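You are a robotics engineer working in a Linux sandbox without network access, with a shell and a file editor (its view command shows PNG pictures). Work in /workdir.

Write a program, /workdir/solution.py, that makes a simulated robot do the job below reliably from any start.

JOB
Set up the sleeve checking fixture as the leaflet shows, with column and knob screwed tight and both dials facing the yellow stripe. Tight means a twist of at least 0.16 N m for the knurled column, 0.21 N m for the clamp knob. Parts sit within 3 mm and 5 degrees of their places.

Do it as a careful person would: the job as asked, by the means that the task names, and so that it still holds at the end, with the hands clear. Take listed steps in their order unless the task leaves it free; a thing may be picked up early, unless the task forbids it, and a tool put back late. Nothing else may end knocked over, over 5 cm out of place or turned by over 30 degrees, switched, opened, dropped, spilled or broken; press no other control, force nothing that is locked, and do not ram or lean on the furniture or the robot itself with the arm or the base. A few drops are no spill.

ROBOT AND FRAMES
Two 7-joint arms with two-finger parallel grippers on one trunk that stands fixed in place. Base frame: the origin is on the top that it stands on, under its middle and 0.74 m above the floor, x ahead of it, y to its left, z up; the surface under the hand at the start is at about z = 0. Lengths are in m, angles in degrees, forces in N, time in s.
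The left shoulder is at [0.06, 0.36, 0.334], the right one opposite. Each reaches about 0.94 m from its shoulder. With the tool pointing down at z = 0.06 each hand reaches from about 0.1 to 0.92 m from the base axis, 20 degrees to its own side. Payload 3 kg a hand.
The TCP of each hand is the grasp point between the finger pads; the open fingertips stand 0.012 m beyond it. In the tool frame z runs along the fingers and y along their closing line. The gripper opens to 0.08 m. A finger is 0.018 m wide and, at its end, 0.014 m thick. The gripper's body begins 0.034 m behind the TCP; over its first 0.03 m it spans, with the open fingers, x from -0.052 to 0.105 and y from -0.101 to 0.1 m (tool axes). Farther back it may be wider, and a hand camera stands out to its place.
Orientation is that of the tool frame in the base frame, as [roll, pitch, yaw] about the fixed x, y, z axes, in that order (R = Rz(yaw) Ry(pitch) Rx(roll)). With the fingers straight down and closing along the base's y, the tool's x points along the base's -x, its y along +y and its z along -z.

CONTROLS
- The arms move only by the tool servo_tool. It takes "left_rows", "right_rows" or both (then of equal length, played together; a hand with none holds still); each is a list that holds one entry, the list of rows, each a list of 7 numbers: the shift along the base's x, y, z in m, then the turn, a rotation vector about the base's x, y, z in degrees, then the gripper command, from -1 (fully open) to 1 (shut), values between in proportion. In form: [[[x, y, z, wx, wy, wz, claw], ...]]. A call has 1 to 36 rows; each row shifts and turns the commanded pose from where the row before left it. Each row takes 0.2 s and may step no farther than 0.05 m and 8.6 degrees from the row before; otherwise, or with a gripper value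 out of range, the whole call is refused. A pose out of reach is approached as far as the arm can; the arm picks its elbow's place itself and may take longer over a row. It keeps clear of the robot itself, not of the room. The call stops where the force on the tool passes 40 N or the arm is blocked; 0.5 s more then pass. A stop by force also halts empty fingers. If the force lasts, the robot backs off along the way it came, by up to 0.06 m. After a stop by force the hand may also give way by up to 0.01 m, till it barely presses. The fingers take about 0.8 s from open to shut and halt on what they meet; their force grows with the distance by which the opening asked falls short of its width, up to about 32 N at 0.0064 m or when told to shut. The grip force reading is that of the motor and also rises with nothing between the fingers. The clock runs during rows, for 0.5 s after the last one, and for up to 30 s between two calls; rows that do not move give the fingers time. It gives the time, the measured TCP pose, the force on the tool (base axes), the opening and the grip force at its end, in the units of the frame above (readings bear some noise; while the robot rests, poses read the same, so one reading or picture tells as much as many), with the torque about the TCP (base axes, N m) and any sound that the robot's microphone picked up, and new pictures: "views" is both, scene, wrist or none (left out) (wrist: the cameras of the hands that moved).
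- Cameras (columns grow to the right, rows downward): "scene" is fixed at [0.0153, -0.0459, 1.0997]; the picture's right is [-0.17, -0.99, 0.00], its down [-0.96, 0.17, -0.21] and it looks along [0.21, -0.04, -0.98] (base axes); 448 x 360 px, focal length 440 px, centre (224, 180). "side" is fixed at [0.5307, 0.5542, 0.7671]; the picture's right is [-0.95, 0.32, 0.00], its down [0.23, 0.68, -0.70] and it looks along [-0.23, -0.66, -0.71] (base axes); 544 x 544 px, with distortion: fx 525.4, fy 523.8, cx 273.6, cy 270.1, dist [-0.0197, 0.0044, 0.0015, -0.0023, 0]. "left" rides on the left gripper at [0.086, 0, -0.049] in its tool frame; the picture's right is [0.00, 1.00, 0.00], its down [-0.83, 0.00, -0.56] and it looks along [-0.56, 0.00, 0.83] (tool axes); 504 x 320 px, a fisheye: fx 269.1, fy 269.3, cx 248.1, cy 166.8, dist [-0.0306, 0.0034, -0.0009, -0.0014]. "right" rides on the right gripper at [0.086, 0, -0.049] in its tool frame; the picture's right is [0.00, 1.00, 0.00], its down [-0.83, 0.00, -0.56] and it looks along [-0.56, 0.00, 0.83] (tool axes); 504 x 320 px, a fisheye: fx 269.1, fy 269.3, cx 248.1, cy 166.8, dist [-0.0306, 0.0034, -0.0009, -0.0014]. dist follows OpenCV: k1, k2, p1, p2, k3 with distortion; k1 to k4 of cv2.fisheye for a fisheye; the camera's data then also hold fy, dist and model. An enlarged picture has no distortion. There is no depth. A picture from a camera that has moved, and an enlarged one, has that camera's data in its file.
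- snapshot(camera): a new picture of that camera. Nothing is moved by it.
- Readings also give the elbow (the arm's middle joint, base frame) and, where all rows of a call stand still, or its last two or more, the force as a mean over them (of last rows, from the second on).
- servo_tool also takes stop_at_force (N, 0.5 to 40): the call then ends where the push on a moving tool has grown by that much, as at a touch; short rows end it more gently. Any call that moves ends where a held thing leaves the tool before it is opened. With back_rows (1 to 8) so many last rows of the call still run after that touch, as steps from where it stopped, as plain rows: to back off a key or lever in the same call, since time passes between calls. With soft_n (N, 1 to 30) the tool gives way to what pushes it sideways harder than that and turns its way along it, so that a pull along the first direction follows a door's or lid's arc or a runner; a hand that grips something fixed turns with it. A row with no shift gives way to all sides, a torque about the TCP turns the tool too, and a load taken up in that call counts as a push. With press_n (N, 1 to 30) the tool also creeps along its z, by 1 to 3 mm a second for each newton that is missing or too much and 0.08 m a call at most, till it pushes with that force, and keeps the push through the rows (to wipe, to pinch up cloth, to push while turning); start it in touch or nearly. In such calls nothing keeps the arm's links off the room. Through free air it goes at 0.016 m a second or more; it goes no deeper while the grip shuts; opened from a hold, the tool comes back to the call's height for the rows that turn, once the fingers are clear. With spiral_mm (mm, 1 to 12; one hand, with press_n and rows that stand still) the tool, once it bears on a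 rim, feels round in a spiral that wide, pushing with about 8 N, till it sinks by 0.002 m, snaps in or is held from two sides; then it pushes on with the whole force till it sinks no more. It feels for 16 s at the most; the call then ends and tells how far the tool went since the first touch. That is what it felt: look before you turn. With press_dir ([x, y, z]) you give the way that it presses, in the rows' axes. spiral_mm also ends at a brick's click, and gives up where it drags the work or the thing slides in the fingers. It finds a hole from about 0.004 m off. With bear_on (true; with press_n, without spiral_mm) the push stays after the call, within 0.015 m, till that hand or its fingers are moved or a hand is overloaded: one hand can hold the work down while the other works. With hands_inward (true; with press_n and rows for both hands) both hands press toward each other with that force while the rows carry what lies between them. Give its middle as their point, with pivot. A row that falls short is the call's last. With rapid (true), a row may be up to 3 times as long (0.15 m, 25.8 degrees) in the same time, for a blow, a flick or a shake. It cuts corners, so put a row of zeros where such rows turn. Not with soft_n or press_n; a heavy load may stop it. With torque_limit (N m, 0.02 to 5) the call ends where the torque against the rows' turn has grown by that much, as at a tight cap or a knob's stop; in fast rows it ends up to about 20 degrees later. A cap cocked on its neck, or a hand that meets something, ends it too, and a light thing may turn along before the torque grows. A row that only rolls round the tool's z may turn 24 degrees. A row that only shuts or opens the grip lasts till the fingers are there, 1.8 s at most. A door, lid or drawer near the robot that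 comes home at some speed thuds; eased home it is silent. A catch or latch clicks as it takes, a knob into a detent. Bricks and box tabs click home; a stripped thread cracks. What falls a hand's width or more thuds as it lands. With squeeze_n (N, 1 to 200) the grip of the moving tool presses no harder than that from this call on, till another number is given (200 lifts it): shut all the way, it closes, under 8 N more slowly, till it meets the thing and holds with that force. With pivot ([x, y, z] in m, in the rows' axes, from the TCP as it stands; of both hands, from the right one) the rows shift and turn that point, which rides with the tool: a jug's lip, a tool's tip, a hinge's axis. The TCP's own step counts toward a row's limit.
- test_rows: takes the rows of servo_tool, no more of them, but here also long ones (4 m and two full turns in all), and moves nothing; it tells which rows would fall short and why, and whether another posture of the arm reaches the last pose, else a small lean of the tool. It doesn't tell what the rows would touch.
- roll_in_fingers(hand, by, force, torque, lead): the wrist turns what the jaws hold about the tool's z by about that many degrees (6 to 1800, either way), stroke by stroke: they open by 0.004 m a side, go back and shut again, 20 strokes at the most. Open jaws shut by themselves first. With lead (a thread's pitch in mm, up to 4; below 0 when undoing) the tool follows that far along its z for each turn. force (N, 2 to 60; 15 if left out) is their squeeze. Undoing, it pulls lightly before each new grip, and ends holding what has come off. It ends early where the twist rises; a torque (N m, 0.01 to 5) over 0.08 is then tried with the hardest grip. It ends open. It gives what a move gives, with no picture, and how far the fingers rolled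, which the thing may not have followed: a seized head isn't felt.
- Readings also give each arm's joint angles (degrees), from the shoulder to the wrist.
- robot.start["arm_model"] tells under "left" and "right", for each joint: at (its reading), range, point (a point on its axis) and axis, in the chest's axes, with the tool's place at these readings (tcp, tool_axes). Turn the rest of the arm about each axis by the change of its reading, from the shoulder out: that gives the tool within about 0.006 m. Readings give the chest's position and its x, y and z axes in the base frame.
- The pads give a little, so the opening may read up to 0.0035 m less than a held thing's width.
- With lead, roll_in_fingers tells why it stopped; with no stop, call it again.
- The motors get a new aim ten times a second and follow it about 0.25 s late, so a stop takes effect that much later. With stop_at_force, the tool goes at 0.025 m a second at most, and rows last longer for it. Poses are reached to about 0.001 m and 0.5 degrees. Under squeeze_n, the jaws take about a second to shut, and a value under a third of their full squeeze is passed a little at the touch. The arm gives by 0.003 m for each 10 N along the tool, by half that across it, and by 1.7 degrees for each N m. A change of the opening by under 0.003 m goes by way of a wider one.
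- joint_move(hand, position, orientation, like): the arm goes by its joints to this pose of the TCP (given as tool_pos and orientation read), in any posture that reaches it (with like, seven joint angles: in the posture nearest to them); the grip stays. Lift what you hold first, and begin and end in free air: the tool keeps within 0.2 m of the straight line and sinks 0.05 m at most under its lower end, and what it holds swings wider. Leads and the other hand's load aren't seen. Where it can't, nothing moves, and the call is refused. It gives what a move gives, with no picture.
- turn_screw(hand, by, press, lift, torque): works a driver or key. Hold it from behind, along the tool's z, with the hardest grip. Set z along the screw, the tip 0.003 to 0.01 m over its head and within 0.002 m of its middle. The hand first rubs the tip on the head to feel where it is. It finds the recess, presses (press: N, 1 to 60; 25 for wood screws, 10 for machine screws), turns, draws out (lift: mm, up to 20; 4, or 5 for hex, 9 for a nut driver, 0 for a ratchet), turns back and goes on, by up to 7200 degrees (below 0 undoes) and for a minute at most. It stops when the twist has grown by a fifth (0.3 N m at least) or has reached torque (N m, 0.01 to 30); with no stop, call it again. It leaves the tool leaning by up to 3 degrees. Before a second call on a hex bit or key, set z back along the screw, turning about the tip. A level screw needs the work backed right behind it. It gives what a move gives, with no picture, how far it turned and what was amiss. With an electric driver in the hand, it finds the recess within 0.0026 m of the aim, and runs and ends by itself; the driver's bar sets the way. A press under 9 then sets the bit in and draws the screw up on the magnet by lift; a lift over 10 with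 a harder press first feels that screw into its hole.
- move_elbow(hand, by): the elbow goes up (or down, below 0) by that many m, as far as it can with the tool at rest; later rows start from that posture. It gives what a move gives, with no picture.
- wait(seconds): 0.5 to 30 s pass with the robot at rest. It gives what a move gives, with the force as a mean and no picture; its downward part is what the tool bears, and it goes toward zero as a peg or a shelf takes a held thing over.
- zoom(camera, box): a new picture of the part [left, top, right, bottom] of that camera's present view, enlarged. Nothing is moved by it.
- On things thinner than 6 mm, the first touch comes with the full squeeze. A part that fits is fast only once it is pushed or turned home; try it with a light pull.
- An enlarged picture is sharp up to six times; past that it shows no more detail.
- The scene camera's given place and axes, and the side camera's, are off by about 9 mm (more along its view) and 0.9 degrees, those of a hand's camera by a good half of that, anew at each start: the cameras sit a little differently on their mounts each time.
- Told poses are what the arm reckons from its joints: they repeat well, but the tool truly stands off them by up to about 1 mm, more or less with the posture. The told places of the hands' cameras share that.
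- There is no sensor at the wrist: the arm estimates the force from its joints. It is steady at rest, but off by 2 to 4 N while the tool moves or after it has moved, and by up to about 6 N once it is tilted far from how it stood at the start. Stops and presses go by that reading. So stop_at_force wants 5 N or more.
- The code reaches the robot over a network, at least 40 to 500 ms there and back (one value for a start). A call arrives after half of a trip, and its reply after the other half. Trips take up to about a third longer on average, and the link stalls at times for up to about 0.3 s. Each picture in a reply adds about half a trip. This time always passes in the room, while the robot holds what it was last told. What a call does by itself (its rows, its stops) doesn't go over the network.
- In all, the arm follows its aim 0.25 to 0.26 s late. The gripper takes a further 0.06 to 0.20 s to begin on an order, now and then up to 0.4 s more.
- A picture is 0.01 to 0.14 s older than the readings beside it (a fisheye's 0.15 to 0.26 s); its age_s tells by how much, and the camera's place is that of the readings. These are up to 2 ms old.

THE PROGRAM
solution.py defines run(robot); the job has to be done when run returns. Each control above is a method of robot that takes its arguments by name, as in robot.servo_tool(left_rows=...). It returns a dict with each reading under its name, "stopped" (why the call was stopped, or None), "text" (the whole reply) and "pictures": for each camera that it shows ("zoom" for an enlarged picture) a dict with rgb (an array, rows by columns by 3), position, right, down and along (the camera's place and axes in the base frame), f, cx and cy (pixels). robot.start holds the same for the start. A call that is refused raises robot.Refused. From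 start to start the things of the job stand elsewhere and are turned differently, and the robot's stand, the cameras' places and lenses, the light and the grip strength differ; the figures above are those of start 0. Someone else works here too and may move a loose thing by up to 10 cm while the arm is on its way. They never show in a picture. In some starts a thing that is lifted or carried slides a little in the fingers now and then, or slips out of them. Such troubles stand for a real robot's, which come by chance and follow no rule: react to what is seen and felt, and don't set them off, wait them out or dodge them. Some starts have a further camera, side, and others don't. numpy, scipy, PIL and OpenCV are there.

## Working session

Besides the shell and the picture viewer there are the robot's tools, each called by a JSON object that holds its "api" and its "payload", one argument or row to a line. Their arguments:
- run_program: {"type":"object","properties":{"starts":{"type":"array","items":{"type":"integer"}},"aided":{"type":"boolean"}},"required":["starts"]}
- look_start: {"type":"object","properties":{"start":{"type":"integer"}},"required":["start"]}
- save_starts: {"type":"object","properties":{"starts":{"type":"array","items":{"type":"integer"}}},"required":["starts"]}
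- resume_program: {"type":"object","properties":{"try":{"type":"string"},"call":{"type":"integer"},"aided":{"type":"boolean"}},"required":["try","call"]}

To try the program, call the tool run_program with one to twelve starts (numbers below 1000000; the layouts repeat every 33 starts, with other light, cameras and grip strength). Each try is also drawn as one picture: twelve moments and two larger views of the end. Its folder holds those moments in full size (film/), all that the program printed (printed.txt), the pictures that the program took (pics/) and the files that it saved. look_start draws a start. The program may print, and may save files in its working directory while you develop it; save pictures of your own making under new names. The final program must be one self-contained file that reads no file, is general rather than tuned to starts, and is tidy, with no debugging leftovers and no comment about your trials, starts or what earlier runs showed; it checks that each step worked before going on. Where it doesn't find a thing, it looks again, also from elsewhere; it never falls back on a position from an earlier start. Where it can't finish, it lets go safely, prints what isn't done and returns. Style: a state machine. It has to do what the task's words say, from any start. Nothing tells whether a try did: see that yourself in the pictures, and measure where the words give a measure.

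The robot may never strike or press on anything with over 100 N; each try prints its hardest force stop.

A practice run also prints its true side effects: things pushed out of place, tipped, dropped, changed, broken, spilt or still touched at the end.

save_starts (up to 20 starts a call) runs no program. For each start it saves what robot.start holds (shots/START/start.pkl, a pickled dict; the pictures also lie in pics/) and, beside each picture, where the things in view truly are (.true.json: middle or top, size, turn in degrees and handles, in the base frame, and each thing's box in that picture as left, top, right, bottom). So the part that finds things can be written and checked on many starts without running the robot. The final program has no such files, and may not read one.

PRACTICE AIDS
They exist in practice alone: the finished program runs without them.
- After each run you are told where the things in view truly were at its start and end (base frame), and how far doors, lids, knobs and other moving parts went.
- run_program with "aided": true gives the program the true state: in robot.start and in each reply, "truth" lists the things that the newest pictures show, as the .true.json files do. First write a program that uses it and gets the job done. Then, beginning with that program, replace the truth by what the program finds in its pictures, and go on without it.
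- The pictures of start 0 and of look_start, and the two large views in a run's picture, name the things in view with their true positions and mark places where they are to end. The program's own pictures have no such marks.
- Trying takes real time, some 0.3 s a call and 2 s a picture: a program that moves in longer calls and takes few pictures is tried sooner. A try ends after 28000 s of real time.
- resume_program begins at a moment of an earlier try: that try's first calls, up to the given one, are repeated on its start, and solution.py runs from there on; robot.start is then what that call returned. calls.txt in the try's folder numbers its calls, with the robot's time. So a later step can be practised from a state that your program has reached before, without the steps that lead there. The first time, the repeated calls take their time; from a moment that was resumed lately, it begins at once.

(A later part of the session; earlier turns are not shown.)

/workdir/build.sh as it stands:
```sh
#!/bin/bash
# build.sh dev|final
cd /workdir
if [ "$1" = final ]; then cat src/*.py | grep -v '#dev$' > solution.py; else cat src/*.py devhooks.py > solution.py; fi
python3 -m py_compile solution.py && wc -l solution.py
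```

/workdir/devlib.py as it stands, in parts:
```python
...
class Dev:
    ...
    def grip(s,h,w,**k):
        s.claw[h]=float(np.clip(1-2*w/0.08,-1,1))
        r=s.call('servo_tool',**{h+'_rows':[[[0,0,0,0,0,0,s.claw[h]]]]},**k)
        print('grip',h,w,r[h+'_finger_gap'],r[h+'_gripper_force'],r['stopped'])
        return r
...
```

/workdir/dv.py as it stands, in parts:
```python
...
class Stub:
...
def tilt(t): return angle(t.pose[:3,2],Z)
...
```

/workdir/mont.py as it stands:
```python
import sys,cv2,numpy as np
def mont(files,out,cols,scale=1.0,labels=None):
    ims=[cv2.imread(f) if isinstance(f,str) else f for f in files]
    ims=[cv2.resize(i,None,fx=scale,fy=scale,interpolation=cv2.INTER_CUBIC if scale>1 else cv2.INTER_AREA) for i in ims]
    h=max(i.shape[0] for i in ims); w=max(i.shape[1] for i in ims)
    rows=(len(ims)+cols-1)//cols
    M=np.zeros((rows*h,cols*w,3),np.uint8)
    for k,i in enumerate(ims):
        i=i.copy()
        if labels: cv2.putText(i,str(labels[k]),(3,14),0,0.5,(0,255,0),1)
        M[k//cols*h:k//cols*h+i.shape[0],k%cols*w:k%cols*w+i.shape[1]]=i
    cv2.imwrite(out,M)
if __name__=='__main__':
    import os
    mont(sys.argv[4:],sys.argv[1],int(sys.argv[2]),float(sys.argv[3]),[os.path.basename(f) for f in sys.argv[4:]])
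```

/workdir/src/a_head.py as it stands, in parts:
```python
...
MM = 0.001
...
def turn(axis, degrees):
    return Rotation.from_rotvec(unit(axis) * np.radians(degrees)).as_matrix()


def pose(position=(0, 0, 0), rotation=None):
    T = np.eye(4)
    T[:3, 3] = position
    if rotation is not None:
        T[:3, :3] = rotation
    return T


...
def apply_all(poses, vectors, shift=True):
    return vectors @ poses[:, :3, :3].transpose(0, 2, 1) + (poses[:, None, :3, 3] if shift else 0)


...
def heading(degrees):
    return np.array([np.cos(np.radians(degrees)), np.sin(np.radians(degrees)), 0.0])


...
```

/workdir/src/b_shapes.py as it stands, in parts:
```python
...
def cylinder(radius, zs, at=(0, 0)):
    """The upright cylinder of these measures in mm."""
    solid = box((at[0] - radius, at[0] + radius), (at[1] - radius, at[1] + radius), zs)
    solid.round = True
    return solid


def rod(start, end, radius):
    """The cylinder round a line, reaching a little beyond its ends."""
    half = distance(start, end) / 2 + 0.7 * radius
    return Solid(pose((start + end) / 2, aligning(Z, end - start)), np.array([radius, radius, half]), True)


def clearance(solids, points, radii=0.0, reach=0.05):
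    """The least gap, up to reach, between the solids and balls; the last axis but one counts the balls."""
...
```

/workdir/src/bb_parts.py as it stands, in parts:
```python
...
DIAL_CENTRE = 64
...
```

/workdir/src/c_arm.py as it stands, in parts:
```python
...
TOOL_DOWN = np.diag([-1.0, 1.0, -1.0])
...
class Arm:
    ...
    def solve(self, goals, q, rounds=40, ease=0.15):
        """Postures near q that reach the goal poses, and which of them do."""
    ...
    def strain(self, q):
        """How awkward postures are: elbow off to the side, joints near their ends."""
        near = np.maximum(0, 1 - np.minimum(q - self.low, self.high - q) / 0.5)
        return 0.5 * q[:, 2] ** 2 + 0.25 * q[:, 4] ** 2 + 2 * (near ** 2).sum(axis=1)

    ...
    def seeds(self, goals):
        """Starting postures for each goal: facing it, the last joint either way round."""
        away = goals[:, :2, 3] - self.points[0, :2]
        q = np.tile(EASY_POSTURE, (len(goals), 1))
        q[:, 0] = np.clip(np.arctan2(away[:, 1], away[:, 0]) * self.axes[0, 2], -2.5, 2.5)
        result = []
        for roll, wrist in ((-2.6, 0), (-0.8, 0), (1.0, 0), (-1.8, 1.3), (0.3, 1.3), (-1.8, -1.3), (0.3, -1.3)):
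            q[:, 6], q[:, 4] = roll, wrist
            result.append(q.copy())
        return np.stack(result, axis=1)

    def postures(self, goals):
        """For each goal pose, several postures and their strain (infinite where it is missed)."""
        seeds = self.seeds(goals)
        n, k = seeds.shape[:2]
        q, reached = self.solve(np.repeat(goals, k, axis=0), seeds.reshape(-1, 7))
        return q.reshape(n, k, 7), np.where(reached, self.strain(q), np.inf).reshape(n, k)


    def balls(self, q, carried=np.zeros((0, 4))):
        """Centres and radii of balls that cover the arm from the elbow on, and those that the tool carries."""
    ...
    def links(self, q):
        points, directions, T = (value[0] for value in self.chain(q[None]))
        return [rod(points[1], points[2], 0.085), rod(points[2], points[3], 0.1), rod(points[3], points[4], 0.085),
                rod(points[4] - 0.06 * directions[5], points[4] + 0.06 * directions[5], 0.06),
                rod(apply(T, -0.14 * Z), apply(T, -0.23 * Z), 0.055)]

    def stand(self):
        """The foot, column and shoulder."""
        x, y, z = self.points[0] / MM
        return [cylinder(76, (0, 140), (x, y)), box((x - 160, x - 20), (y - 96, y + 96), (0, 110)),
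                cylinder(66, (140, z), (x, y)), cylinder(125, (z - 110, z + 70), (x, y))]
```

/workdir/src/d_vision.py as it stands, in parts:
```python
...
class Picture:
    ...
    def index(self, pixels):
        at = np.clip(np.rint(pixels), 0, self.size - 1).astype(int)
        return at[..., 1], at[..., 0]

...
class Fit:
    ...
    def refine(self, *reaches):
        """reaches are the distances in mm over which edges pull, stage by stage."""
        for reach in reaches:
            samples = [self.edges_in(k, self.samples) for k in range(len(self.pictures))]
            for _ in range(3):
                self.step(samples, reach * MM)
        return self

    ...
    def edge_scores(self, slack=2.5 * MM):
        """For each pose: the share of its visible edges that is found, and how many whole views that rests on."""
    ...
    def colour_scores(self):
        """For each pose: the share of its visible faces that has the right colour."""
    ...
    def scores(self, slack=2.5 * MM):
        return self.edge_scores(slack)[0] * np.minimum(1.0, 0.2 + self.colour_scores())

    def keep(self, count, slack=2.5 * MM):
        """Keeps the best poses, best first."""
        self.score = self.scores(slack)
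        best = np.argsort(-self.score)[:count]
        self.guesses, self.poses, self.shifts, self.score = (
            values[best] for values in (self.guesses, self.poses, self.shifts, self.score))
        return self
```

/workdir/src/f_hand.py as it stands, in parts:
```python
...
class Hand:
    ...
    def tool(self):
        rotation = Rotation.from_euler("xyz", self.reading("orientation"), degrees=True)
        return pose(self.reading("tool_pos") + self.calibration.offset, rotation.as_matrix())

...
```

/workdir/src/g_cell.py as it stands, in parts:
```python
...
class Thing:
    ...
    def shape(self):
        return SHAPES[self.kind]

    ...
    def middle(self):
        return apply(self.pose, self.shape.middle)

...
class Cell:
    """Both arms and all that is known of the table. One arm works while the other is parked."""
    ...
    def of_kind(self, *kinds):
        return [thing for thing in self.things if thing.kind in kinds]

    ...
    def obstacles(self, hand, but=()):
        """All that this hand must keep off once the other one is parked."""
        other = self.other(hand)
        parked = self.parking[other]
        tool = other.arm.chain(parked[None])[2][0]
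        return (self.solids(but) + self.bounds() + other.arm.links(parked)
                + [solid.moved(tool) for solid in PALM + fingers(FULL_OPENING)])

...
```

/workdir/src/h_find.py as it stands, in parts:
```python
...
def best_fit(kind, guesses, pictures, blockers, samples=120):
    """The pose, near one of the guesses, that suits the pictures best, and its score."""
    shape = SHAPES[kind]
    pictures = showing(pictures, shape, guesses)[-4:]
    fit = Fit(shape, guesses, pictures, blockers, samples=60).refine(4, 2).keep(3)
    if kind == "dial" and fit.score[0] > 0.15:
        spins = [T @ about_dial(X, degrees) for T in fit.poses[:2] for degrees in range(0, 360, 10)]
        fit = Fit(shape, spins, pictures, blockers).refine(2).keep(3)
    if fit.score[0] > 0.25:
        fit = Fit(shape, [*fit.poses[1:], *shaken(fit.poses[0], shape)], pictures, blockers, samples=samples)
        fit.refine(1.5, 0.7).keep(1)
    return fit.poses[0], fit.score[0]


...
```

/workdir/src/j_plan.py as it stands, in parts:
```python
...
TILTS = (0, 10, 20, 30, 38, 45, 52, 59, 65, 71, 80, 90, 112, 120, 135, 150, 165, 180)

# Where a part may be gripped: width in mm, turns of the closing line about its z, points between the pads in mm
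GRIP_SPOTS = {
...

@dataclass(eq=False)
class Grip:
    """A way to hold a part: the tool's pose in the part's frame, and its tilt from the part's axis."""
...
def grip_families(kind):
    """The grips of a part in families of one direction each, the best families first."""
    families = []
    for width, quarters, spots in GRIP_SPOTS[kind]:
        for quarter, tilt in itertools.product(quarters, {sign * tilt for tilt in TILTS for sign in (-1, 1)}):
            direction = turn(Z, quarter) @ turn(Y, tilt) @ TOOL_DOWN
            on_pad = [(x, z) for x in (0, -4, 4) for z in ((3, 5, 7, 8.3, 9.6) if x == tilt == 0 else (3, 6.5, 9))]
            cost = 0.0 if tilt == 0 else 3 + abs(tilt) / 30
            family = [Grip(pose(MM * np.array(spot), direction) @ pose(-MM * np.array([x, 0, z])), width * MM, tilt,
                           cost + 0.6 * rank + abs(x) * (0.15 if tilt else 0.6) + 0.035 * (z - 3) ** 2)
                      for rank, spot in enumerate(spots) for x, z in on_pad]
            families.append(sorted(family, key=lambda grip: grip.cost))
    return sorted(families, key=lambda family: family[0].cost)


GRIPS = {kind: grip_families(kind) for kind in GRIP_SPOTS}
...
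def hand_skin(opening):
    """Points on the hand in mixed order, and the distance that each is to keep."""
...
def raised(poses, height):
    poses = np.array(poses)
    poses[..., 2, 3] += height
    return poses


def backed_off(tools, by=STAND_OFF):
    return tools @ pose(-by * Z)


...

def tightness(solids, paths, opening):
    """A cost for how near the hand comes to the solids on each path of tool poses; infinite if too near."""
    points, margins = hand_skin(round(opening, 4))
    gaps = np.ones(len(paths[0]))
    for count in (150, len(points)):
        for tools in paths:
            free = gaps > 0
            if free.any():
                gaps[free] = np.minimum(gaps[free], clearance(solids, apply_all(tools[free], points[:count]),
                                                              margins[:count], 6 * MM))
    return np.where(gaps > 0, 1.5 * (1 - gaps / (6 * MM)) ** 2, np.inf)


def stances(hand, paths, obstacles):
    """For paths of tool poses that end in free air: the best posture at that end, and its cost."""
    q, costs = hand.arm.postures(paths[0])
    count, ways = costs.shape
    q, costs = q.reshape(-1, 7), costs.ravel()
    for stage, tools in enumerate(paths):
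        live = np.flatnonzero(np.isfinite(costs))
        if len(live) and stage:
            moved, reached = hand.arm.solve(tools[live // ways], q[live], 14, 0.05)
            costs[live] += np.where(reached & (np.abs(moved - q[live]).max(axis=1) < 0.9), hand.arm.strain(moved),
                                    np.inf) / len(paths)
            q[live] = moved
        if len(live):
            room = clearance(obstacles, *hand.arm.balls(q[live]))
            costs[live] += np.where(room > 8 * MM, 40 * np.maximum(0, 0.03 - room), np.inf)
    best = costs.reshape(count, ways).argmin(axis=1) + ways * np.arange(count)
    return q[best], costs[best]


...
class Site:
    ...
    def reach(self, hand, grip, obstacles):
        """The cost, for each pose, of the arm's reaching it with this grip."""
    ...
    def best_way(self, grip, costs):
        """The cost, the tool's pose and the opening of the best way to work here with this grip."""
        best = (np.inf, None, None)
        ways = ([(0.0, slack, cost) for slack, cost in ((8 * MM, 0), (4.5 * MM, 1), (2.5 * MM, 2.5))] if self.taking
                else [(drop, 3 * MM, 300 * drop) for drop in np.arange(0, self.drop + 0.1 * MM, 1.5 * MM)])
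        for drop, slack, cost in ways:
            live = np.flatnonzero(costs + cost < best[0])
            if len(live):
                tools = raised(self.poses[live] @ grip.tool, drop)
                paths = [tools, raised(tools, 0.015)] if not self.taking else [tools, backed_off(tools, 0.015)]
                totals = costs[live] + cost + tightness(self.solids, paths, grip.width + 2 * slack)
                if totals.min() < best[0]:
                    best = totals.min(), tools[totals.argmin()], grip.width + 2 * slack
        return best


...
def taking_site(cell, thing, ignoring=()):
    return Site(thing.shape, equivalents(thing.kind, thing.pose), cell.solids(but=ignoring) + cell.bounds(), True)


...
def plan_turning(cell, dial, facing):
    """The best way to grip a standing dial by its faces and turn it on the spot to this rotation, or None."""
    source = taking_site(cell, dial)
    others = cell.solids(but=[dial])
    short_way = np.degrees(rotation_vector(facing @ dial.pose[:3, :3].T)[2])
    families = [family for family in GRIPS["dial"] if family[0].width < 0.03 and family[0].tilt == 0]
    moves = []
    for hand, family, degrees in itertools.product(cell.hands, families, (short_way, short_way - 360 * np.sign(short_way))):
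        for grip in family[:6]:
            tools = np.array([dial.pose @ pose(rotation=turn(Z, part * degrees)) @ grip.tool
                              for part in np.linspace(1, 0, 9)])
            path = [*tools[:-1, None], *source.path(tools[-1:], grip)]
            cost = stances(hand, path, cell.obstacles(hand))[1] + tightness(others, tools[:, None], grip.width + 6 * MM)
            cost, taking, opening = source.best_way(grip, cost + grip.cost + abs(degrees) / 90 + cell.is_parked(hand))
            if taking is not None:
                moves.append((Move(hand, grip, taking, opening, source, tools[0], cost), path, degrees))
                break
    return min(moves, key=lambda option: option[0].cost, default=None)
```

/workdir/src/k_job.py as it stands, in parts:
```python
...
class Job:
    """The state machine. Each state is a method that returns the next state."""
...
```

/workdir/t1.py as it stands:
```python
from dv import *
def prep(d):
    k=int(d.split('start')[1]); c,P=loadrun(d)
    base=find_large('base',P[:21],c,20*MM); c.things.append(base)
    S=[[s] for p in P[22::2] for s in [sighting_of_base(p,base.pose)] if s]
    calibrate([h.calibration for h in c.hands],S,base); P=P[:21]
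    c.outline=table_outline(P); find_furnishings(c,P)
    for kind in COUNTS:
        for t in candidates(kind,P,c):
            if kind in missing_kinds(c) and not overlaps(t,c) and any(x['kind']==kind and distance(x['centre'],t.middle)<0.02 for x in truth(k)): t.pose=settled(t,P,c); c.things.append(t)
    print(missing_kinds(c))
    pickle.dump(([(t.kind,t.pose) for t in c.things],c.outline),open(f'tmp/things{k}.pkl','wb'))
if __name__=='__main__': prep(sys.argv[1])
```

```bash
cd /workdir && python3 - <<'EOF'
p='src/j_plan.py'; s=open(p).read()
s=s.replace("cost = 0.0 if tilt == 0 else 3 + abs(tilt) / 30","cost = 0.0 if tilt == 0 else 5 + abs(tilt) / 15")
s=s.replace("[(drop, 3 * MM, 300 * drop)","[(drop, 3 * MM, 600 * drop)")
a=s.index("def tightness("); b=s.index("def stances(")
s=s[:a]+'''def gaps_of_hand(solids, tools, opening):
    """How much room the hand has to spare at each tool pose, up to 6 mm."""
    points, margins = hand_skin(round(opening, 4))
    gaps = clearance(solids, apply_all(tools, points[:150]), margins[:150], 6 * MM)
    if (gaps > 0).any():
        gaps[gaps > 0] = clearance(solids, apply_all(tools[gaps > 0], points), margins, 6 * MM)
    return gaps


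def tightness(solids, tools, opening, way_out):
    """A cost for how near the hand comes to the solids at these tool poses and leaving them; infinite if too near."""
    costs = np.where(gaps_of_hand(solids, tools, opening) > 0, 0.0, np.inf)
    for by in (6 * MM, 20 * MM):
        free = np.isfinite(costs)
        if free.any():
            gaps = gaps_of_hand(solids, way_out(tools[free], by), opening)
            costs[free] += np.where(gaps > 0, (1 - gaps / (6 * MM)) ** 2, np.inf)
    return costs


'''+s[b:]
s=s.replace("""                paths = [tools, raised(tools, 0.015)] if not self.taking else [tools, backed_off(tools, 0.015)]
                totals = costs[live] + cost + tightness(self.solids, paths, grip.width + 2 * slack)
""","""                totals = costs[live] + cost + tightness(self.solids, tools, grip.width + 2 * slack,
                                                        backed_off if self.taking else raised)
""")
s=s.replace("""            cost = stances(hand, path, cell.obstacles(hand))[1] + tightness(others, tools[:, None], grip.width + 6 * MM)
""","""            cost = stances(hand, path, cell.obstacles(hand))[1]
            cost += tightness(others, tools, grip.width + 6 * MM, raised).max()
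""")
open(p,'w').write(s)
p='src/h_find.py'; s=open(p).read()
s=s.replace("""        fit.refine(1.5, 0.7).keep(1)
    return""","""        fit.refine(1.5, 0.7).keep(1)
    return""")
open(p,'w').write(s)
p='src/d_vision.py'; s=open(p).read()
s=s.replace("""        return self.edge_scores(slack)[0] * np.minimum(1.0, 0.2 + self.colour_scores())""",
"""        on_its_head = self.shape.has_top & (self.poses[:, 2, 2] < -0.7)
        return self.edge_scores(slack)[0] * np.minimum(1.0, 0.2 + self.colour_scores()) * (1 - 0.07 * on_its_head)""").replace("self.shape.has_top & (self.poses[:, 2, 2] < -0.7)","self.poses[:, 2, 2] < -0.7")
open(p,'w').write(s)
EOF
cat > t3.py <<'EOF'
from dv import *
things,outline=pickle.load(open('tmp/things0.pkl','rb'))
j=Job(Stub(0)); c=j.cell; c.outline=outline; c.things=[Thing(a,b) for a,b in things]
print([(t.kind,round(tilt(t))) for t in c.things])
b=c.of_kind('bridge')[0]; s=taking_site(c,b); f=GRIPS['bridge'][0]
for h in c.hands:
    r=s.reach(h,f[0],c.obstacles(h)); print(r)
    for g in f[:6]: print(gaps_of_hand(s.solids,s.poses@g.tool,0.044), (s.poses@g.tool)[:,2,2])
print(b.shape.balls.round(3))
EOF
python3 t3.py
```

```text
[('base', 0), ('parts board', 0), ('pin block', 0), ('leaflet', 0), ('bridge', 9), ('spigot', 0), ('knob', 9), ('sleeve', 0), ('column', 0), ('pillar', 173), ('dial', 90), ('dial', 109), ('bush', 0), ('bush', 0), ('button', 5), ('button', 0), ('button', 6), ('washer', 0)]
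[inf inf inf inf]
[-0.00546192 -0.00509299 -0.05488681 -0.05449421] [-0.98687226 -0.98687226  0.98687226  0.98687226]
[-0.00530683 -0.00393327 -0.05400337 -0.05454006] [-0.98687226 -0.98687226  0.98687226  0.98687226]
[-0.00333309 -0.00195953 -0.05437628 -0.0545669 ] [-0.98687226 -0.98687226  0.98687226  0.98687226]
[-0.00539829 -0.00366855 -0.05455272 -0.05478611] [-0.98687226 -0.98687226  0.98687226  0.98687226]
[-0.0038824  -0.0053577  -0.05382693 -0.05495644] [-0.98687226 -0.98687226  0.98687226  0.98687226]
[-0.00205015 -0.00067659 -0.05492959 -0.0544468 ] [-0.98687226 -0.98687226  0.98687226  0.98687226]
[inf inf inf inf]
[-0.00546192 -0.00509299 -0.05488681 -0.05449421] [-0.98687226 -0.98687226  0.98687226  0.98687226]
[-0.00530683 -0.00393327 -0.05400337 -0.05454006] [-0.98687226 -0.98687226  0.98687226  0.98687226]
[-0.00333309 -0.00195953 -0.05437628 -0.0545669 ] [-0.98687226 -0.98687226  0.98687226  0.98687226]
[-0.00539829 -0.00366855 -0.05455272 -0.05478611] [-0.98687226 -0.98687226  0.98687226  0.98687226]
[-0.0038824  -0.0053577  -0.05382693 -0.05495644] [-0.98687226 -0.98687226  0.98687226  0.98687226]
[-0.00205015 -0.00067659 -0.05492959 -0.0544468 ] [-0.98687226 -0.98687226  0.98687226  0.98687226]
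[[ 0.    -0.08   0.006  0.019]
 [ 0.    -0.054  0.006  0.022]
 [ 0.    -0.027  0.006  0.019]
 [ 0.    -0.     0.006  0.022]
 [ 0.     0.031  0.006  0.022]
 [ 0.     0.057  0.006  0.019]
 [ 0.     0.08   0.006  0.019]]
```

```bash
cd /workdir && cat > t4.py <<'EOF'
from dv import *
c=Cell(Stub(0)); h=c.hands[1]; A=h.arm; rng=np.random.default_rng(0)
foot=A.points[0]*[1,1,0]
for r in (0.15,0.18,0.2,0.22,0.24,0.26,0.28,0.3):
    N=600; q0=rng.uniform(A.low,A.high,(N,7)); q0[:,0]=rng.normal(0,1,N).clip(-2.6,2.6)
    G=np.array([pose(foot+r*heading(-20)+0.02*Z,turn(Z,a)@TOOL_DOWN) for a in rng.uniform(0,360,N)])
    q,ok=A.solve(G,q0,80)
    room=clearance(c.fixed,*A.balls(q)); st=A.strain(q); good=ok&(room>0.0)
    print(r,ok.sum(),good.sum(), [ (np.degrees(q[i]).round().tolist(),round(st[i],1),round(room[i],3)) for i in np.flatnonzero(ok)[np.argsort(st[ok])[:1]]], np.isfinite(A.postures(G[:24])[1]).any(1).sum())
EOF
python3 t4.py
```

```text
0.15 19 0 [([10.0, 16.0, -10.0, 169.0, 148.0, 5.0, 93.0], np.float64(3.5), np.float64(-0.033))] 7
0.18 226 0 [([-51.0, 16.0, 10.0, 167.0, -136.0, 4.0, -181.0], np.float64(2.5), np.float64(-0.016))] 24
0.2 229 30 [([-1.0, 17.0, -1.0, 163.0, 135.0, 0.0, 92.0], np.float64(2.2), np.float64(0.001))] 24
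0.22 198 35 [([-7.0, 18.0, 5.0, 161.0, 129.0, -2.0, 36.0], np.float64(1.9), np.float64(0.011))] 24
0.24 324 128 [([-12.0, 19.0, 10.0, 160.0, 119.0, -4.0, 92.0], np.float64(1.6), np.float64(0.014))] 11
0.26 343 193 [([-12.0, 18.0, 10.0, 162.0, 99.0, -3.0, 9.0], np.float64(1.4), np.float64(0.007))] 22
0.28 327 129 [([-2.0, 17.0, 0.0, 163.0, 83.0, -0.0, 57.0], np.float64(1.3), np.float64(0.001))] 15
0.3 326 227 [([2.0, 18.0, -5.0, 162.0, 72.0, 2.0, 6.0], np.float64(1.1), np.float64(0.007))] 24
```

```bash
cd /workdir && python3 - <<'EOF'
p='src/j_plan.py'; s=open(p).read()
a=s.index("# Where a part may be gripped"); b=s.index("@dataclass(eq=False)\nclass Grip")
s=s[:a]+'''# Where a part may be gripped: width in mm, turns of the closing line about its z, the steepest tilt,
# points between the pads in mm, and an extra cost
GRIP_SPOTS = {
    "button": [(14, (0,), 180, [(0, 0, 18.5)], 0)],
    "spigot": [(37.2, (0,), 180, [(0, 0, 23), (0, 0, 29)], 0)],
    "column": [(26, (0,), 135, [(0, 0, 53), (0, 0, 40)], 0)],
    "pillar": [(20, (0,), 135, [(0, 0, 62), (0, 0, 48)], 0)],
    "sleeve": [(56, (0,), 180, [(0, 0, 15), (0, 0, 22)], 0)],
    "washer": [(26, (0,), 90, [(0, 0, 4.5)], 0)],
    "knob": [(33, (0,), 180, [(0, 0, 9.5)], 0)],
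    "bush": [(20, (0,), 180, [(0, 0, 15.5)], 0)],
    "bridge": [(28, (90,), 38, [(0, y, 6)], abs(y) / 9) for y in (0, 14, -14, 36, -36, 56, -56)],
    "dial": [(44, (0, 180), 90, [(0, 0, DIAL_CENTRE)], 0), (18, (90, 270), 59, [(0, 0, DIAL_CENTRE + 8)], 0)],
}


'''+s[b:]
s=s.replace("for width, quarters, spots in GRIP_SPOTS[kind]:","for width, quarters, steepest, spots, extra in GRIP_SPOTS[kind]:")
s=s.replace("""        for quarter, tilt in itertools.product(quarters, {sign * tilt for tilt in TILTS for sign in (-1, 1)}):
""","""        tilts = {sign * tilt for tilt in TILTS if tilt <= steepest for sign in (-1, 1)}
        for quarter, tilt in itertools.product(quarters, tilts):
""")
s=s.replace("cost = 0.0 if tilt == 0 else 5 + abs(tilt) / 15","cost = extra + (5 + abs(tilt) / 15 if tilt else 0)")
open(p,'w').write(s)
p='src/c_arm.py'; s=open(p).read()
s=s.replace("""            result.append(q.copy())
""","""            result.append(q.copy())
        for roll, wrist in ((-2.0, 2.2), (1.0, 2.2), (-2.5, -2.2), (0.3, -2.2)):
            q[:, 1], q[:, 3], q[:, 4], q[:, 5], q[:, 6] = 0.3, 2.8, wrist, 0.0, roll
            result.append(q.copy())
""")
s=s.replace("""        return [rod(points[1], points[2], 0.085), rod(points[2], points[3], 0.1), rod(points[3], points[4], 0.085),
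""","""        return [rod(points[1] - 0.085 * directions[1], points[1] + 0.085 * directions[1], 0.07),
                rod(points[1], points[2], 0.085), rod(points[2], points[3], 0.1), rod(points[3], points[4], 0.085),
""")
s=s.replace('''"""The foot, column and shoulder."""''','''"""The foot and the column on it."""''')
s=s.replace("""                cylinder(66, (140, z), (x, y)), cylinder(125, (z - 110, z + 70), (x, y))]""","""                cylinder(68, (140, z + 60), (x, y))]""")
s=s.replace("""        return q.reshape(n, k, 7), np.where(reached, self.strain(q), np.inf).reshape(n, k)


""","""        return q.reshape(n, k, 7), np.where(reached, self.strain(q), np.inf).reshape(n, k)

""")
open(p,'w').write(s)
EOF
(python3 t1.py runs/015_start0 | cut -c1-30 & python3 t1.py runs/015_start26 | cut -c1-30; wait); python3 t2.py
```

```text
calibrated 0.38 [-1.2, -1.7, -
[]
calibrated 0.38 [1.9, -1.4, 0.
[]
Still running in the background as job /tmp/bash_jobs.1000/e2f84f13ab94 (pid 3015).
```

```bash
cd /workdir && kill -- -$(cat /tmp/bash_jobs.1000/e2f84f13ab94/pid); timeout 100 python3 -u t2.py
```

```text
== 0
button left   tilt   0 cost  3.0 slack 8.0 seat True hold [ 0.   0.  26.8] drop 0.0 yaw -120 1.1s
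button left   tilt   0 cost  1.7 slack 8.0 seat True hold [ 0.   0.  26.8] drop -0.0 yaw 90 0.6s
button left   tilt -20 cost 10.7 slack 8.0 seat True hold [ 6.3  0.  26.4] drop 3.0 yaw -150 10.8s
spigot left   tilt   0 cost  2.9 slack 8.0 seat True hold [ 0.   0.  37.3] drop 0.0 yaw 90 2.4s
column left   tilt   0 cost  2.1 slack 8.0 seat True hold [ 0.   0.  61.3] drop -0.0 yaw 30 0.7s
pillar right  tilt   0 cost  3.3 slack 8.0 seat True hold [ 0.  0. 65.] drop 0.0 yaw -60 0.4s
sleeve right  tilt  52 cost 11.3 slack 8.0 seat True hold [-11.8   0.   15.7] drop 0.0 yaw 90 6.3s
bridge left   tilt -30 cost 16.0 slack 8.0 seat True hold [-41.5   0.   39.7] drop -0.0 yaw 180 6.0s
washer right  tilt   0 cost  2.4 slack 8.0 seat True hold [ 0.   0.  14.1] drop 0.0 yaw -60 0.5s
knob   right  tilt -20 cost  9.0 slack 8.0 seat False hold [ 3.2  0.  17.9] drop -102.0 yaw -150 3.3s
knob   right  tilt   0 cost  0.8 slack 8.0 seat True hold [ 0.   0.  14.5] drop 0.0 yaw -60 0.5s
bush   left   tilt   0 cost  2.2 slack 8.0 seat True hold [ 0.   0.  25.1] drop 0.0 yaw -45 1.1s
bush   left   tilt   0 cost  2.2 slack 8.0 seat True hold [ 0.   0.  25.1] drop 0.0 yaw -15 1.3s
dial   left   tilt  80 cost 13.0 slack 8.0 seat True hold [-63.    0.   17.6] drop -0.0 yaw 45 1.8s
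dial   right  tilt  80 cost 13.1 slack 8.0 seat True hold [-63.    0.   17.6] drop 0.0 yaw 45 3.5s
turn ('left', 45, np.float64(1.5)) 2.7
turn ('left', -135, np.float64(3.0)) 2.6
== 26
button left   tilt   0 cost  4.9 slack 8.0 seat True hold [ 4.   0.  27.5] drop -0.0 yaw 75 1.1s
button left   tilt   0 cost  1.7 slack 8.0 seat True hold [ 0.   0.  26.8] drop 0.0 yaw -120 0.8s
button left   tilt   0 cost  1.7 slack 8.0 seat True hold [ 0.   0.  26.8] drop 0.0 yaw -120 0.8s
spigot right  tilt  30 cost  8.9 slack 8.0 seat True hold [-14.5   0.   31.6] drop 0.0 yaw 150 6.0s
column left   tilt   0 cost  4.5 slack 8.0 seat True hold [ 0.   0.  61.3] drop 0.0 yaw -120 0.4s
pillar left   tilt  20 cost  8.2 slack 8.0 seat True hold [-21.2   0.   61.3] drop -0.0 yaw -150 2.0s
sleeve right  tilt   0 cost  4.8 slack 8.0 seat True hold [ 0.  0. 18.] drop -0.0 yaw -150 0.6s
```

```bash
cd /workdir && cat > t3.py <<'EOF'
from dv import *
things,outline=pickle.load(open('tmp/things26.pkl','rb'))
j=Job(Stub(26)); c=j.cell; c.outline=outline; c.things=[Thing(a,b) for a,b in things]
print([(t.kind,t.middle.round(2).tolist(),round(tilt(t))) for t in c.things])
b=c.of_kind('bridge')[0]; s=taking_site(c,b); print(b.pose.round(2))
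for f in GRIPS['bridge'][:12]:
    print(f[0].tilt,f[0].tool[1,3].round(3),[s.reach(h,f[0],c.obstacles(h)).round(1)[:4] for h in c.hands], np.max([gaps_of_hand(s.solids,s.poses@g.tool,0.035) for g in f],axis=0).round(4))
EOF
timeout 100 python3 t3.py; ./build.sh dev
```

```text
[('base', [0.29, -0.13, 0.01], 0), ('parts board', [0.29, -0.45, 0.02], 0), ('pin block', [0.28, 0.15, 0.01], 0), ('leaflet', [0.54, -0.13, 0.13], 0), ('bridge', [0.21, -0.07, 0.01], 0), ('spigot', [0.1, 0.03, 0.02], 0), ('knob', [0.34, -0.31, 0.02], 19), ('sleeve', [0.41, -0.57, 0.02], 15), ('column', [0.28, -0.29, 0.04], 0), ('pillar', [0.29, 0.2, 0.05], 0), ('dial', [0.25, -0.52, 0.02], 90), ('dial', [0.19, -0.23, 0.01], 90), ('bush', [0.41, 0.22, 0.01], 0), ('bush', [0.55, 0.14, 0.01], 0), ('button', [0.38, 0.02, 0.01], 0), ('button', [0.38, -0.12, 0.01], 0), ('button', [0.35, -0.14, 0.01], 0), ('washer', [0.41, -0.18, 0.0], 0)]
[[-0.99 -0.13 -0.    0.21]
 [ 0.13 -0.99 -0.   -0.07]
 [-0.   -0.    1.   -0.  ]
 [ 0.    0.    0.    1.  ]]
0 0.0 [array([0. , 0.6, inf, inf]), array([inf, inf, inf, inf])] [-0.0065 -0.0054 -0.0525 -0.0525]
0 0.014 [array([0. , 0.7, inf, inf]), array([inf,  2., inf, inf])] [-0.0048 -0.0071 -0.0525 -0.0525]
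0 -0.014 [array([0. , 0.5, inf, inf]), array([2.4, inf, inf, inf])] [-0.0075 -0.0037 -0.0525 -0.0525]
0 0.036 [array([ 0., inf, inf, inf]), array([inf,  1., inf, inf])] [-0.0021 -0.0075 -0.0525 -0.0525]
0 -0.036 [array([0.1, 0.4, inf, inf]), array([1.5, inf, inf, inf])] [-0.005  -0.001  -0.0525 -0.0525]
10 0.001 [array([ 0., inf, inf, inf]), array([inf,  1., inf, inf])] [-0.0064 -0.0054 -0.0518 -0.0518]
-10 -0.001 [array([0.1, 0.4, inf, inf]), array([1.3, inf, inf, inf])] [-0.0059 -0.0053 -0.0533 -0.0533]
0 0.056 [array([ 0., inf, inf, inf]), array([inf, 0.7, inf, inf])] [-0.0002 -0.0019 -0.0525 -0.0525]
0 -0.056 [array([0.2, 0.4, inf, inf]), array([1.1, inf, inf, inf])] [-0.0025 -0.0005 -0.0525 -0.0525]
-20 -0.001 [array([1.9, 0.3, inf, inf]), array([0.5, 3.5, inf, inf])] [-0.0063 -0.0052 -0.0543 -0.0543]
20 0.001 [array([0. , 1.9, inf, inf]), array([3.5, 0.3, inf, inf])] [-0.0062 -0.0054 -0.053  -0.053 ]
-30 -0.001 [array([2.2, inf, inf, inf]), array([0.1, 5.6, inf, inf])] [-0.0066 -0.006  -0.0531 -0.0531]
2296 solution.py
```

{"api": "run_program", "payload": {
  "starts": [0],
  "aided": true
}}

```text
start 0: the program ran to its end; ended at 753 s after 314 calls; force stops 0; side effects: none; picture: runs/016_start0/film.png
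truly, at the start (base frame, m): rest button middle [0.171, -0.06, 0.012], turned -28.0 degrees; rest button middle [0.483, 0.202, 0.012], turned 168.0 degrees; rest button middle [0.565, 0.208, 0.012], turned -107.0 degrees; centring spigot middle [0.187, -0.004, 0.017], turned -80.0 degrees; guide pillar middle [0.308, 0.283, 0.05], turned -97.0 degrees; master sleeve middle [0.067, -0.219, 0.015], turned 56.0 degrees; gauge bridge middle [0.227, -0.458, 0.017], turned -139.0 degrees; thick washer middle [0.453, -0.473, 0.012], turned -103.0 degrees; stem bush middle [0.461, 0.078, 0.01], turned -121.0 degrees; dial gauge middle [0.196, -0.144, 0.009], turned 12.0 degrees; stem bush middle [0.231, -0.071, 0.01], turned -106.0 degrees; dial gauge middle [0.405, -0.554, 0.009], turned -85.0 degrees; knurled column middle [0.24, -0.213, 0.045], turned -146.0 degrees; clamp knob middle [0.565, -0.294, 0.01], turned -63.0 degrees; fixture leaflet middle [0.611, -0.036, 0.133], turned -90.0 degrees; gauge parts board middle [0.345, -0.375, 0.024], turned -90.0 degrees
truly, at the end (base frame, m): rest button middle [0.312, -0.08, 0.021], turned 62.0 degrees; rest button middle [0.354, -0.055, 0.021], turned -27.0 degrees; rest button middle [0.354, -0.104, 0.021], turned 104.0 degrees; centring spigot middle [0.24, 0.041, 0.017], turned -23.0 degrees; guide pillar middle [0.308, 0.283, 0.05], turned -97.0 degrees; master sleeve middle [0.067, -0.219, 0.015], turned 56.0 degrees; gauge bridge middle [0.227, -0.458, 0.017], turned -139.0 degrees; thick washer middle [0.453, -0.473, 0.012], turned -103.0 degrees; stem bush middle [0.461, 0.078, 0.01], turned -121.0 degrees; dial gauge middle [0.196, -0.144, 0.009], turned 12.0 degrees; stem bush middle [0.231, -0.071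, 0.01], turned -106.0 degrees; dial gauge middle [0.405, -0.554, 0.009], turned -85.0 degrees; knurled column middle [0.24, -0.213, 0.045], turned -146.0 degrees; clamp knob middle [0.565, -0.294, 0.01], turned -63.0 degrees
Not done: spigot, column, pillar, sleeve, bridge, washer, knob, bush, bush, dial, dial (there is no way to grip the spigot).
```

```bash
cd /workdir && cut -c1-260 runs/016_start0/log.txt | head -110
```

```text
SURVEY None t=0 real=0 cpu=1
sightings [0, 1, 1, 1, 4, 1, 1, 1]
calibrated 0.23 [1.3, -2.2, 0.1, -9.3, 0.0, -2.4, -0.3, -0.5, -0.0, -2.1, 0.7, 9.2, 0.2, -3.8, -5.0, 0.3, 0.5, -0.0] [[-0.0, 0.0, -0.0], [-0.1, -0.2, -0.0], [-0.1, -0.3, -0.1], [-0.2, 0.1, 0.2], [0.0, 0.1, -0.0], [0.1, 0.1, -0.1], [0.1, 0.2, -0.0], [0.2, 0.1, 
large [('base', [0.3402, -0.0794, -0.0]), ('parts board', [0.3459, -0.3754, -0.0]), ('pin block', [0.2967, 0.2349, 0.0]), ('leaflet', [0.6104, -0.0347, 0.0])]
 candidate spigot 0.77 [ 0.187 -0.004  0.018] | truth err [-0.  -0.1  1.4] tilt 0 yaw -80.0
 candidate bridge 0.77 [ 0.227 -0.458  0.016] | truth err [ 0.4 -0.4 -1.3] tilt 8 yaw -139.0
 candidate column 0.76 [ 0.24  -0.213  0.044] | truth err [ 0.2 -0.  -1.4] tilt 0 yaw -146.0
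 candidate bush 0.75 [0.461 0.078 0.01 ] | truth err [ 0.2 -0.3 -0. ] tilt 0 yaw -121.0
 candidate bush 0.75 [ 0.231 -0.071  0.01 ] | truth err [ 0.2 -0.3 -0.1] tilt 0 yaw -106.0
 candidate sleeve 0.75 [ 0.066 -0.219  0.012] | truth err [-1.1  0.2 -3.2] tilt 0 yaw 56.0
 candidate button 0.75 [0.483 0.202 0.013] | truth err [0.3 0.3 0.7] tilt 0 yaw 168.0
 candidate button 0.74 [0.566 0.208 0.006] | truth err [ 1.3  0.3 -6.3] tilt 0 yaw -107.0
 candidate washer 0.68 [ 0.453 -0.473  0.012] | truth err [ 0.5  0.  -0.3] tilt 0 yaw -103.0
 candidate knob 0.67 [ 0.565 -0.293  0.017] | truth err [0.1 1.2 7.4] tilt 0 yaw -63.0
 candidate button 0.66 [ 0.172 -0.06   0.011] | truth err [ 0.5 -0.2 -0.8] tilt 0 yaw -28.0
 candidate dial 0.61 [ 0.406 -0.555  0.008] | truth err [ 0.8 -0.8 -1.2] tilt 90 yaw -85.0
 candidate dial 0.58 [ 0.198 -0.143  0.008] | truth err [ 1.5  1.2 -0.9] tilt 90 yaw 12.0
  examine dial 0.52 [ 0.198 -0.143  0.008] -> [ 0.196  -0.1437  0.0077] tilt 92 [31, 32] False | truth err [ 0.   0.3 -1.3] tilt 90 yaw 12.0
 candidate pillar 0.55 [ 0.07  -0.46   0.053] | truth err [-238.  -742.8    3. ] tilt 0 yaw -97.0
  examine pillar 0.15 [ 0.07  -0.46   0.053] -> [ 0.0421 -0.4689  0.0422] tilt 163 [33, 34] False | truth err [-265.9 -751.9   -7.8] tilt 0 yaw -97.0
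 candidate pillar 0.52 [0.309 0.288 0.045] | truth err [ 1.2  5.2 -4.9] tilt 0 yaw -97.0
  examine pillar 0.69 [0.309 0.288 0.045] -> [0.3083 0.2838 0.0486] tilt 0 [35, 36] False | truth err [ 0.3  0.8 -1.4] tilt 0 yaw -97.0
CHOOSE None t=236 real=132 cpu=48
EXAMINE button t=236 real=132 cpu=48
  examine button 0.84 [ 0.172 -0.06   0.012] -> [ 0.1713 -0.0593  0.0122] tilt 0 [37, 38] False | truth err [0.3 0.7 0.2] tilt 0 yaw -28.0
PLAN button t=254 real=138 cpu=49
TAKE button t=254 real=138 cpu=49
    plan left tilt 0 cost 2.4 open 8.0 to_seat True pad [ 0.   0.  26.8] leave [ 0.3122 -0.0794  0.0358]
    shift button [ 0.3 -0.   0.2] 0.8 39
    closed 12.7 [-0.2 -0.2  1.1]
CARRY button t=273 real=145 cpu=50
    hold button [ 0.9 -1.  -0.6] [-0.  -0.3  0. ] 0.65 40 12.7
INSERT button t=278 real=149 cpu=50
    hold button [ 0.1 -0.1 -0.1] [-0.1 -0.2  0. ] 0.61 41 12.7
    shift base [-0.1  0.1  0.2] 0.49 41
    down 2.0 drop 1.5 False [0.9 0.9 0.2]
CHECK button t=292 real=155 cpu=50
    shift base [-0.1 -0.1  0.1] 0.62 42
    seated button [ 0.  -0.2  0.2] 0.4 0.55 [1.] [42] | truth err [0.1 0.4 2. ] tilt 0 yaw 62.0
CHOOSE button t=294 real=156 cpu=51
EXAMINE button t=294 real=156 cpu=51
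  examine button 0.83 [0.484 0.202 0.012] -> [0.4833 0.2025 0.0126] tilt 0 [43, 44] False | truth err [0.3 0.5 0.6] tilt 0 yaw 168.0
PLAN button t=303 real=161 cpu=52
TAKE button t=303 real=161 cpu=52
    plan left tilt 0 cost 1.0 open 8.0 to_seat True pad [ 0.   0.  26.8] leave [ 0.3541 -0.0551  0.0358]
    shift button [-0.4  0.2  0.3] 0.8 45
    closed 12.7 [0.2 0.1 0.4]
CARRY button t=322 real=167 cpu=52
    hold button [-0.7  0.8 -0.8] [-0.  -0.3  0. ] 0.7 46 12.7
INSERT button t=329 real=170 cpu=53
    hold button [ 0.  -0.1 -0. ] [-0.1 -0.2 -0. ] 0.71 47 12.7
    shift base [0.  0.  0.1] 0.42 47
    down 2.3 drop 1.5 False [-1.5 -2.5  0.8]
CHECK button t=342 real=175 cpu=53
    shift base [ 0.4  0.1 -0. ] 0.6 48
    seated button [-0.1  0.2  0.6] 0.4 0.55 [1.] [48] | truth err [ 0.4 -0.1  2.3] tilt 0 yaw -27.0
CHOOSE button t=345 real=177 cpu=53
EXAMINE button t=345 real=177 cpu=53
  examine button 0.83 [0.566 0.208 0.006] -> [0.5649 0.2087 0.0125] tilt 0 [49, 50] False | truth err [-0.1  0.7  0.5] tilt 0 yaw -107.0
PLAN button t=353 real=181 cpu=54
TAKE button t=353 real=188 cpu=61
    plan left tilt -30 cost 10.2 open 8.0 to_seat True pad [13.2  0.  25. ] leave [ 0.3548 -0.1045  0.0388]
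    shift button [-0.1 -0.1  0.4] 0.75 51
    closed 12.7 [ 0.2 -0.7  0.2]
CARRY button t=378 real=195 cpu=62
    hold button [-1.2 -0.6  0.3] [ 0.1  0.8 -0.1] 0.65 52 12.7
INSERT button t=383 real=199 cpu=62
    hold button [-0.  -0.3  0.2] [ 0.  -0.1 -0. ] 0.62 53 12.7
    shift base [-0.2  0.   0.3] 0.67 53
    down 2.9 drop 3.0 False [ 3.7 -0.2  0.3]
CHECK button t=396 real=205 cpu=62
    shift base [-0.3  0.1 -0.3] 0.71 54
    seated button [0.1 0.1 0.2] 0.4 0.56 [1.] [54] | truth err [0.2 0.6 2.9] tilt 0 yaw 104.0
CHOOSE button t=399 real=207 cpu=63
EXAMINE spigot t=399 real=207 cpu=63
  examine spigot 0.82 [ 0.187 -0.004  0.017] -> [ 0.1868 -0.0042  0.0182] tilt 1 [55, 56] False | truth err [-0.2 -0.2  1.2] tilt 0 yaw -80.0
PLAN spigot t=409 real=212 cpu=64
TAKE spigot t=409 real=213 cpu=66
    plan left tilt 0 cost 2.1 open 8.0 to_seat True pad [ 0.   0.  37.3] leave [ 0.3402 -0.0794  0.0473]
    shift spigot [0.2 0.5 0.4] 0.71 57
    closed 36.3 [ 0.2  0.3 -0.1]
   !! TAKE the spigot slipped out of the fingers
RECOVER spigot t=427 real=219 cpu=66
CHOOSE spigot t=429 real=220 cpu=66
SEARCH spigot t=429 real=220 cpu=66
 candidate spigot 0.7 [0.24  0.042 0.019] | truth err [-0.1  0.8  1.5] tilt 180 yaw -23.0
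CHOOSE spigot t=434 real=222 cpu=67
EXAMINE spigot t=434 real=222 cpu=67
  examine spigot 0.74 [0.24  0.042 0.017] -> [0.2401 0.0414 0.0168] tilt 180 [59, 60] False | truth err [ 0.1  0.4 -0.2] tilt 180 yaw -23.0
PLAN spigot t=443 real=227 cpu=68
   !! PLAN there is no way to grip the spigot
RECOVER spigot t=443 real=281 cpu=121
CHOOSE spigot t=475 real=288 cpu=121
EXAMINE spigot t=475 real=288 cpu=121
  examine spigot 0.74 [0.24  0.041 0.017] -> [0.24   0.0414 0.0167] tilt 180 [61, 62] False | truth err [ 0.   0.4 -0.3] tilt 180 yaw -23.0
PLAN spigot t=482 real=292 cpu=123
   !! PLAN there is no way to grip the spigot
RECOVER spigot t=482 real=341 cpu=172
CHOOSE spigot t=514 real=347 cpu=172
EXAMINE spigot t=514 real=347 cpu=172
  examine spigot 0.73 [0.24  0.041 0.017] -> [0.24   0.0414 0.0165] tilt 180 [63, 64] False | truth err [-0.   0.4 -0.5] tilt 180 yaw -23.0
PLAN spigot t=521 real=351 cpu=173
   !! PLAN there is no way to grip the spigot
RECOVER spigot t=521 real=389 cpu=210
CHOOSE spigot t=553 real=395 cpu=210
EXAMINE spigot t=553 real=395 cpu=210
  examine spigot 0.73 [0.24  0.042 0.017] -> [0.2402 0.0411 0.0169] tilt 180 [65, 66] False | truth err [ 0.2  0.1 -0.1] tilt 180 yaw -23.0
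PLAN spigot t=560 real=400 cpu=211
   !! PLAN there is no way to grip the spigot
RECOVER spigot t=560 real=444 cpu=256
```

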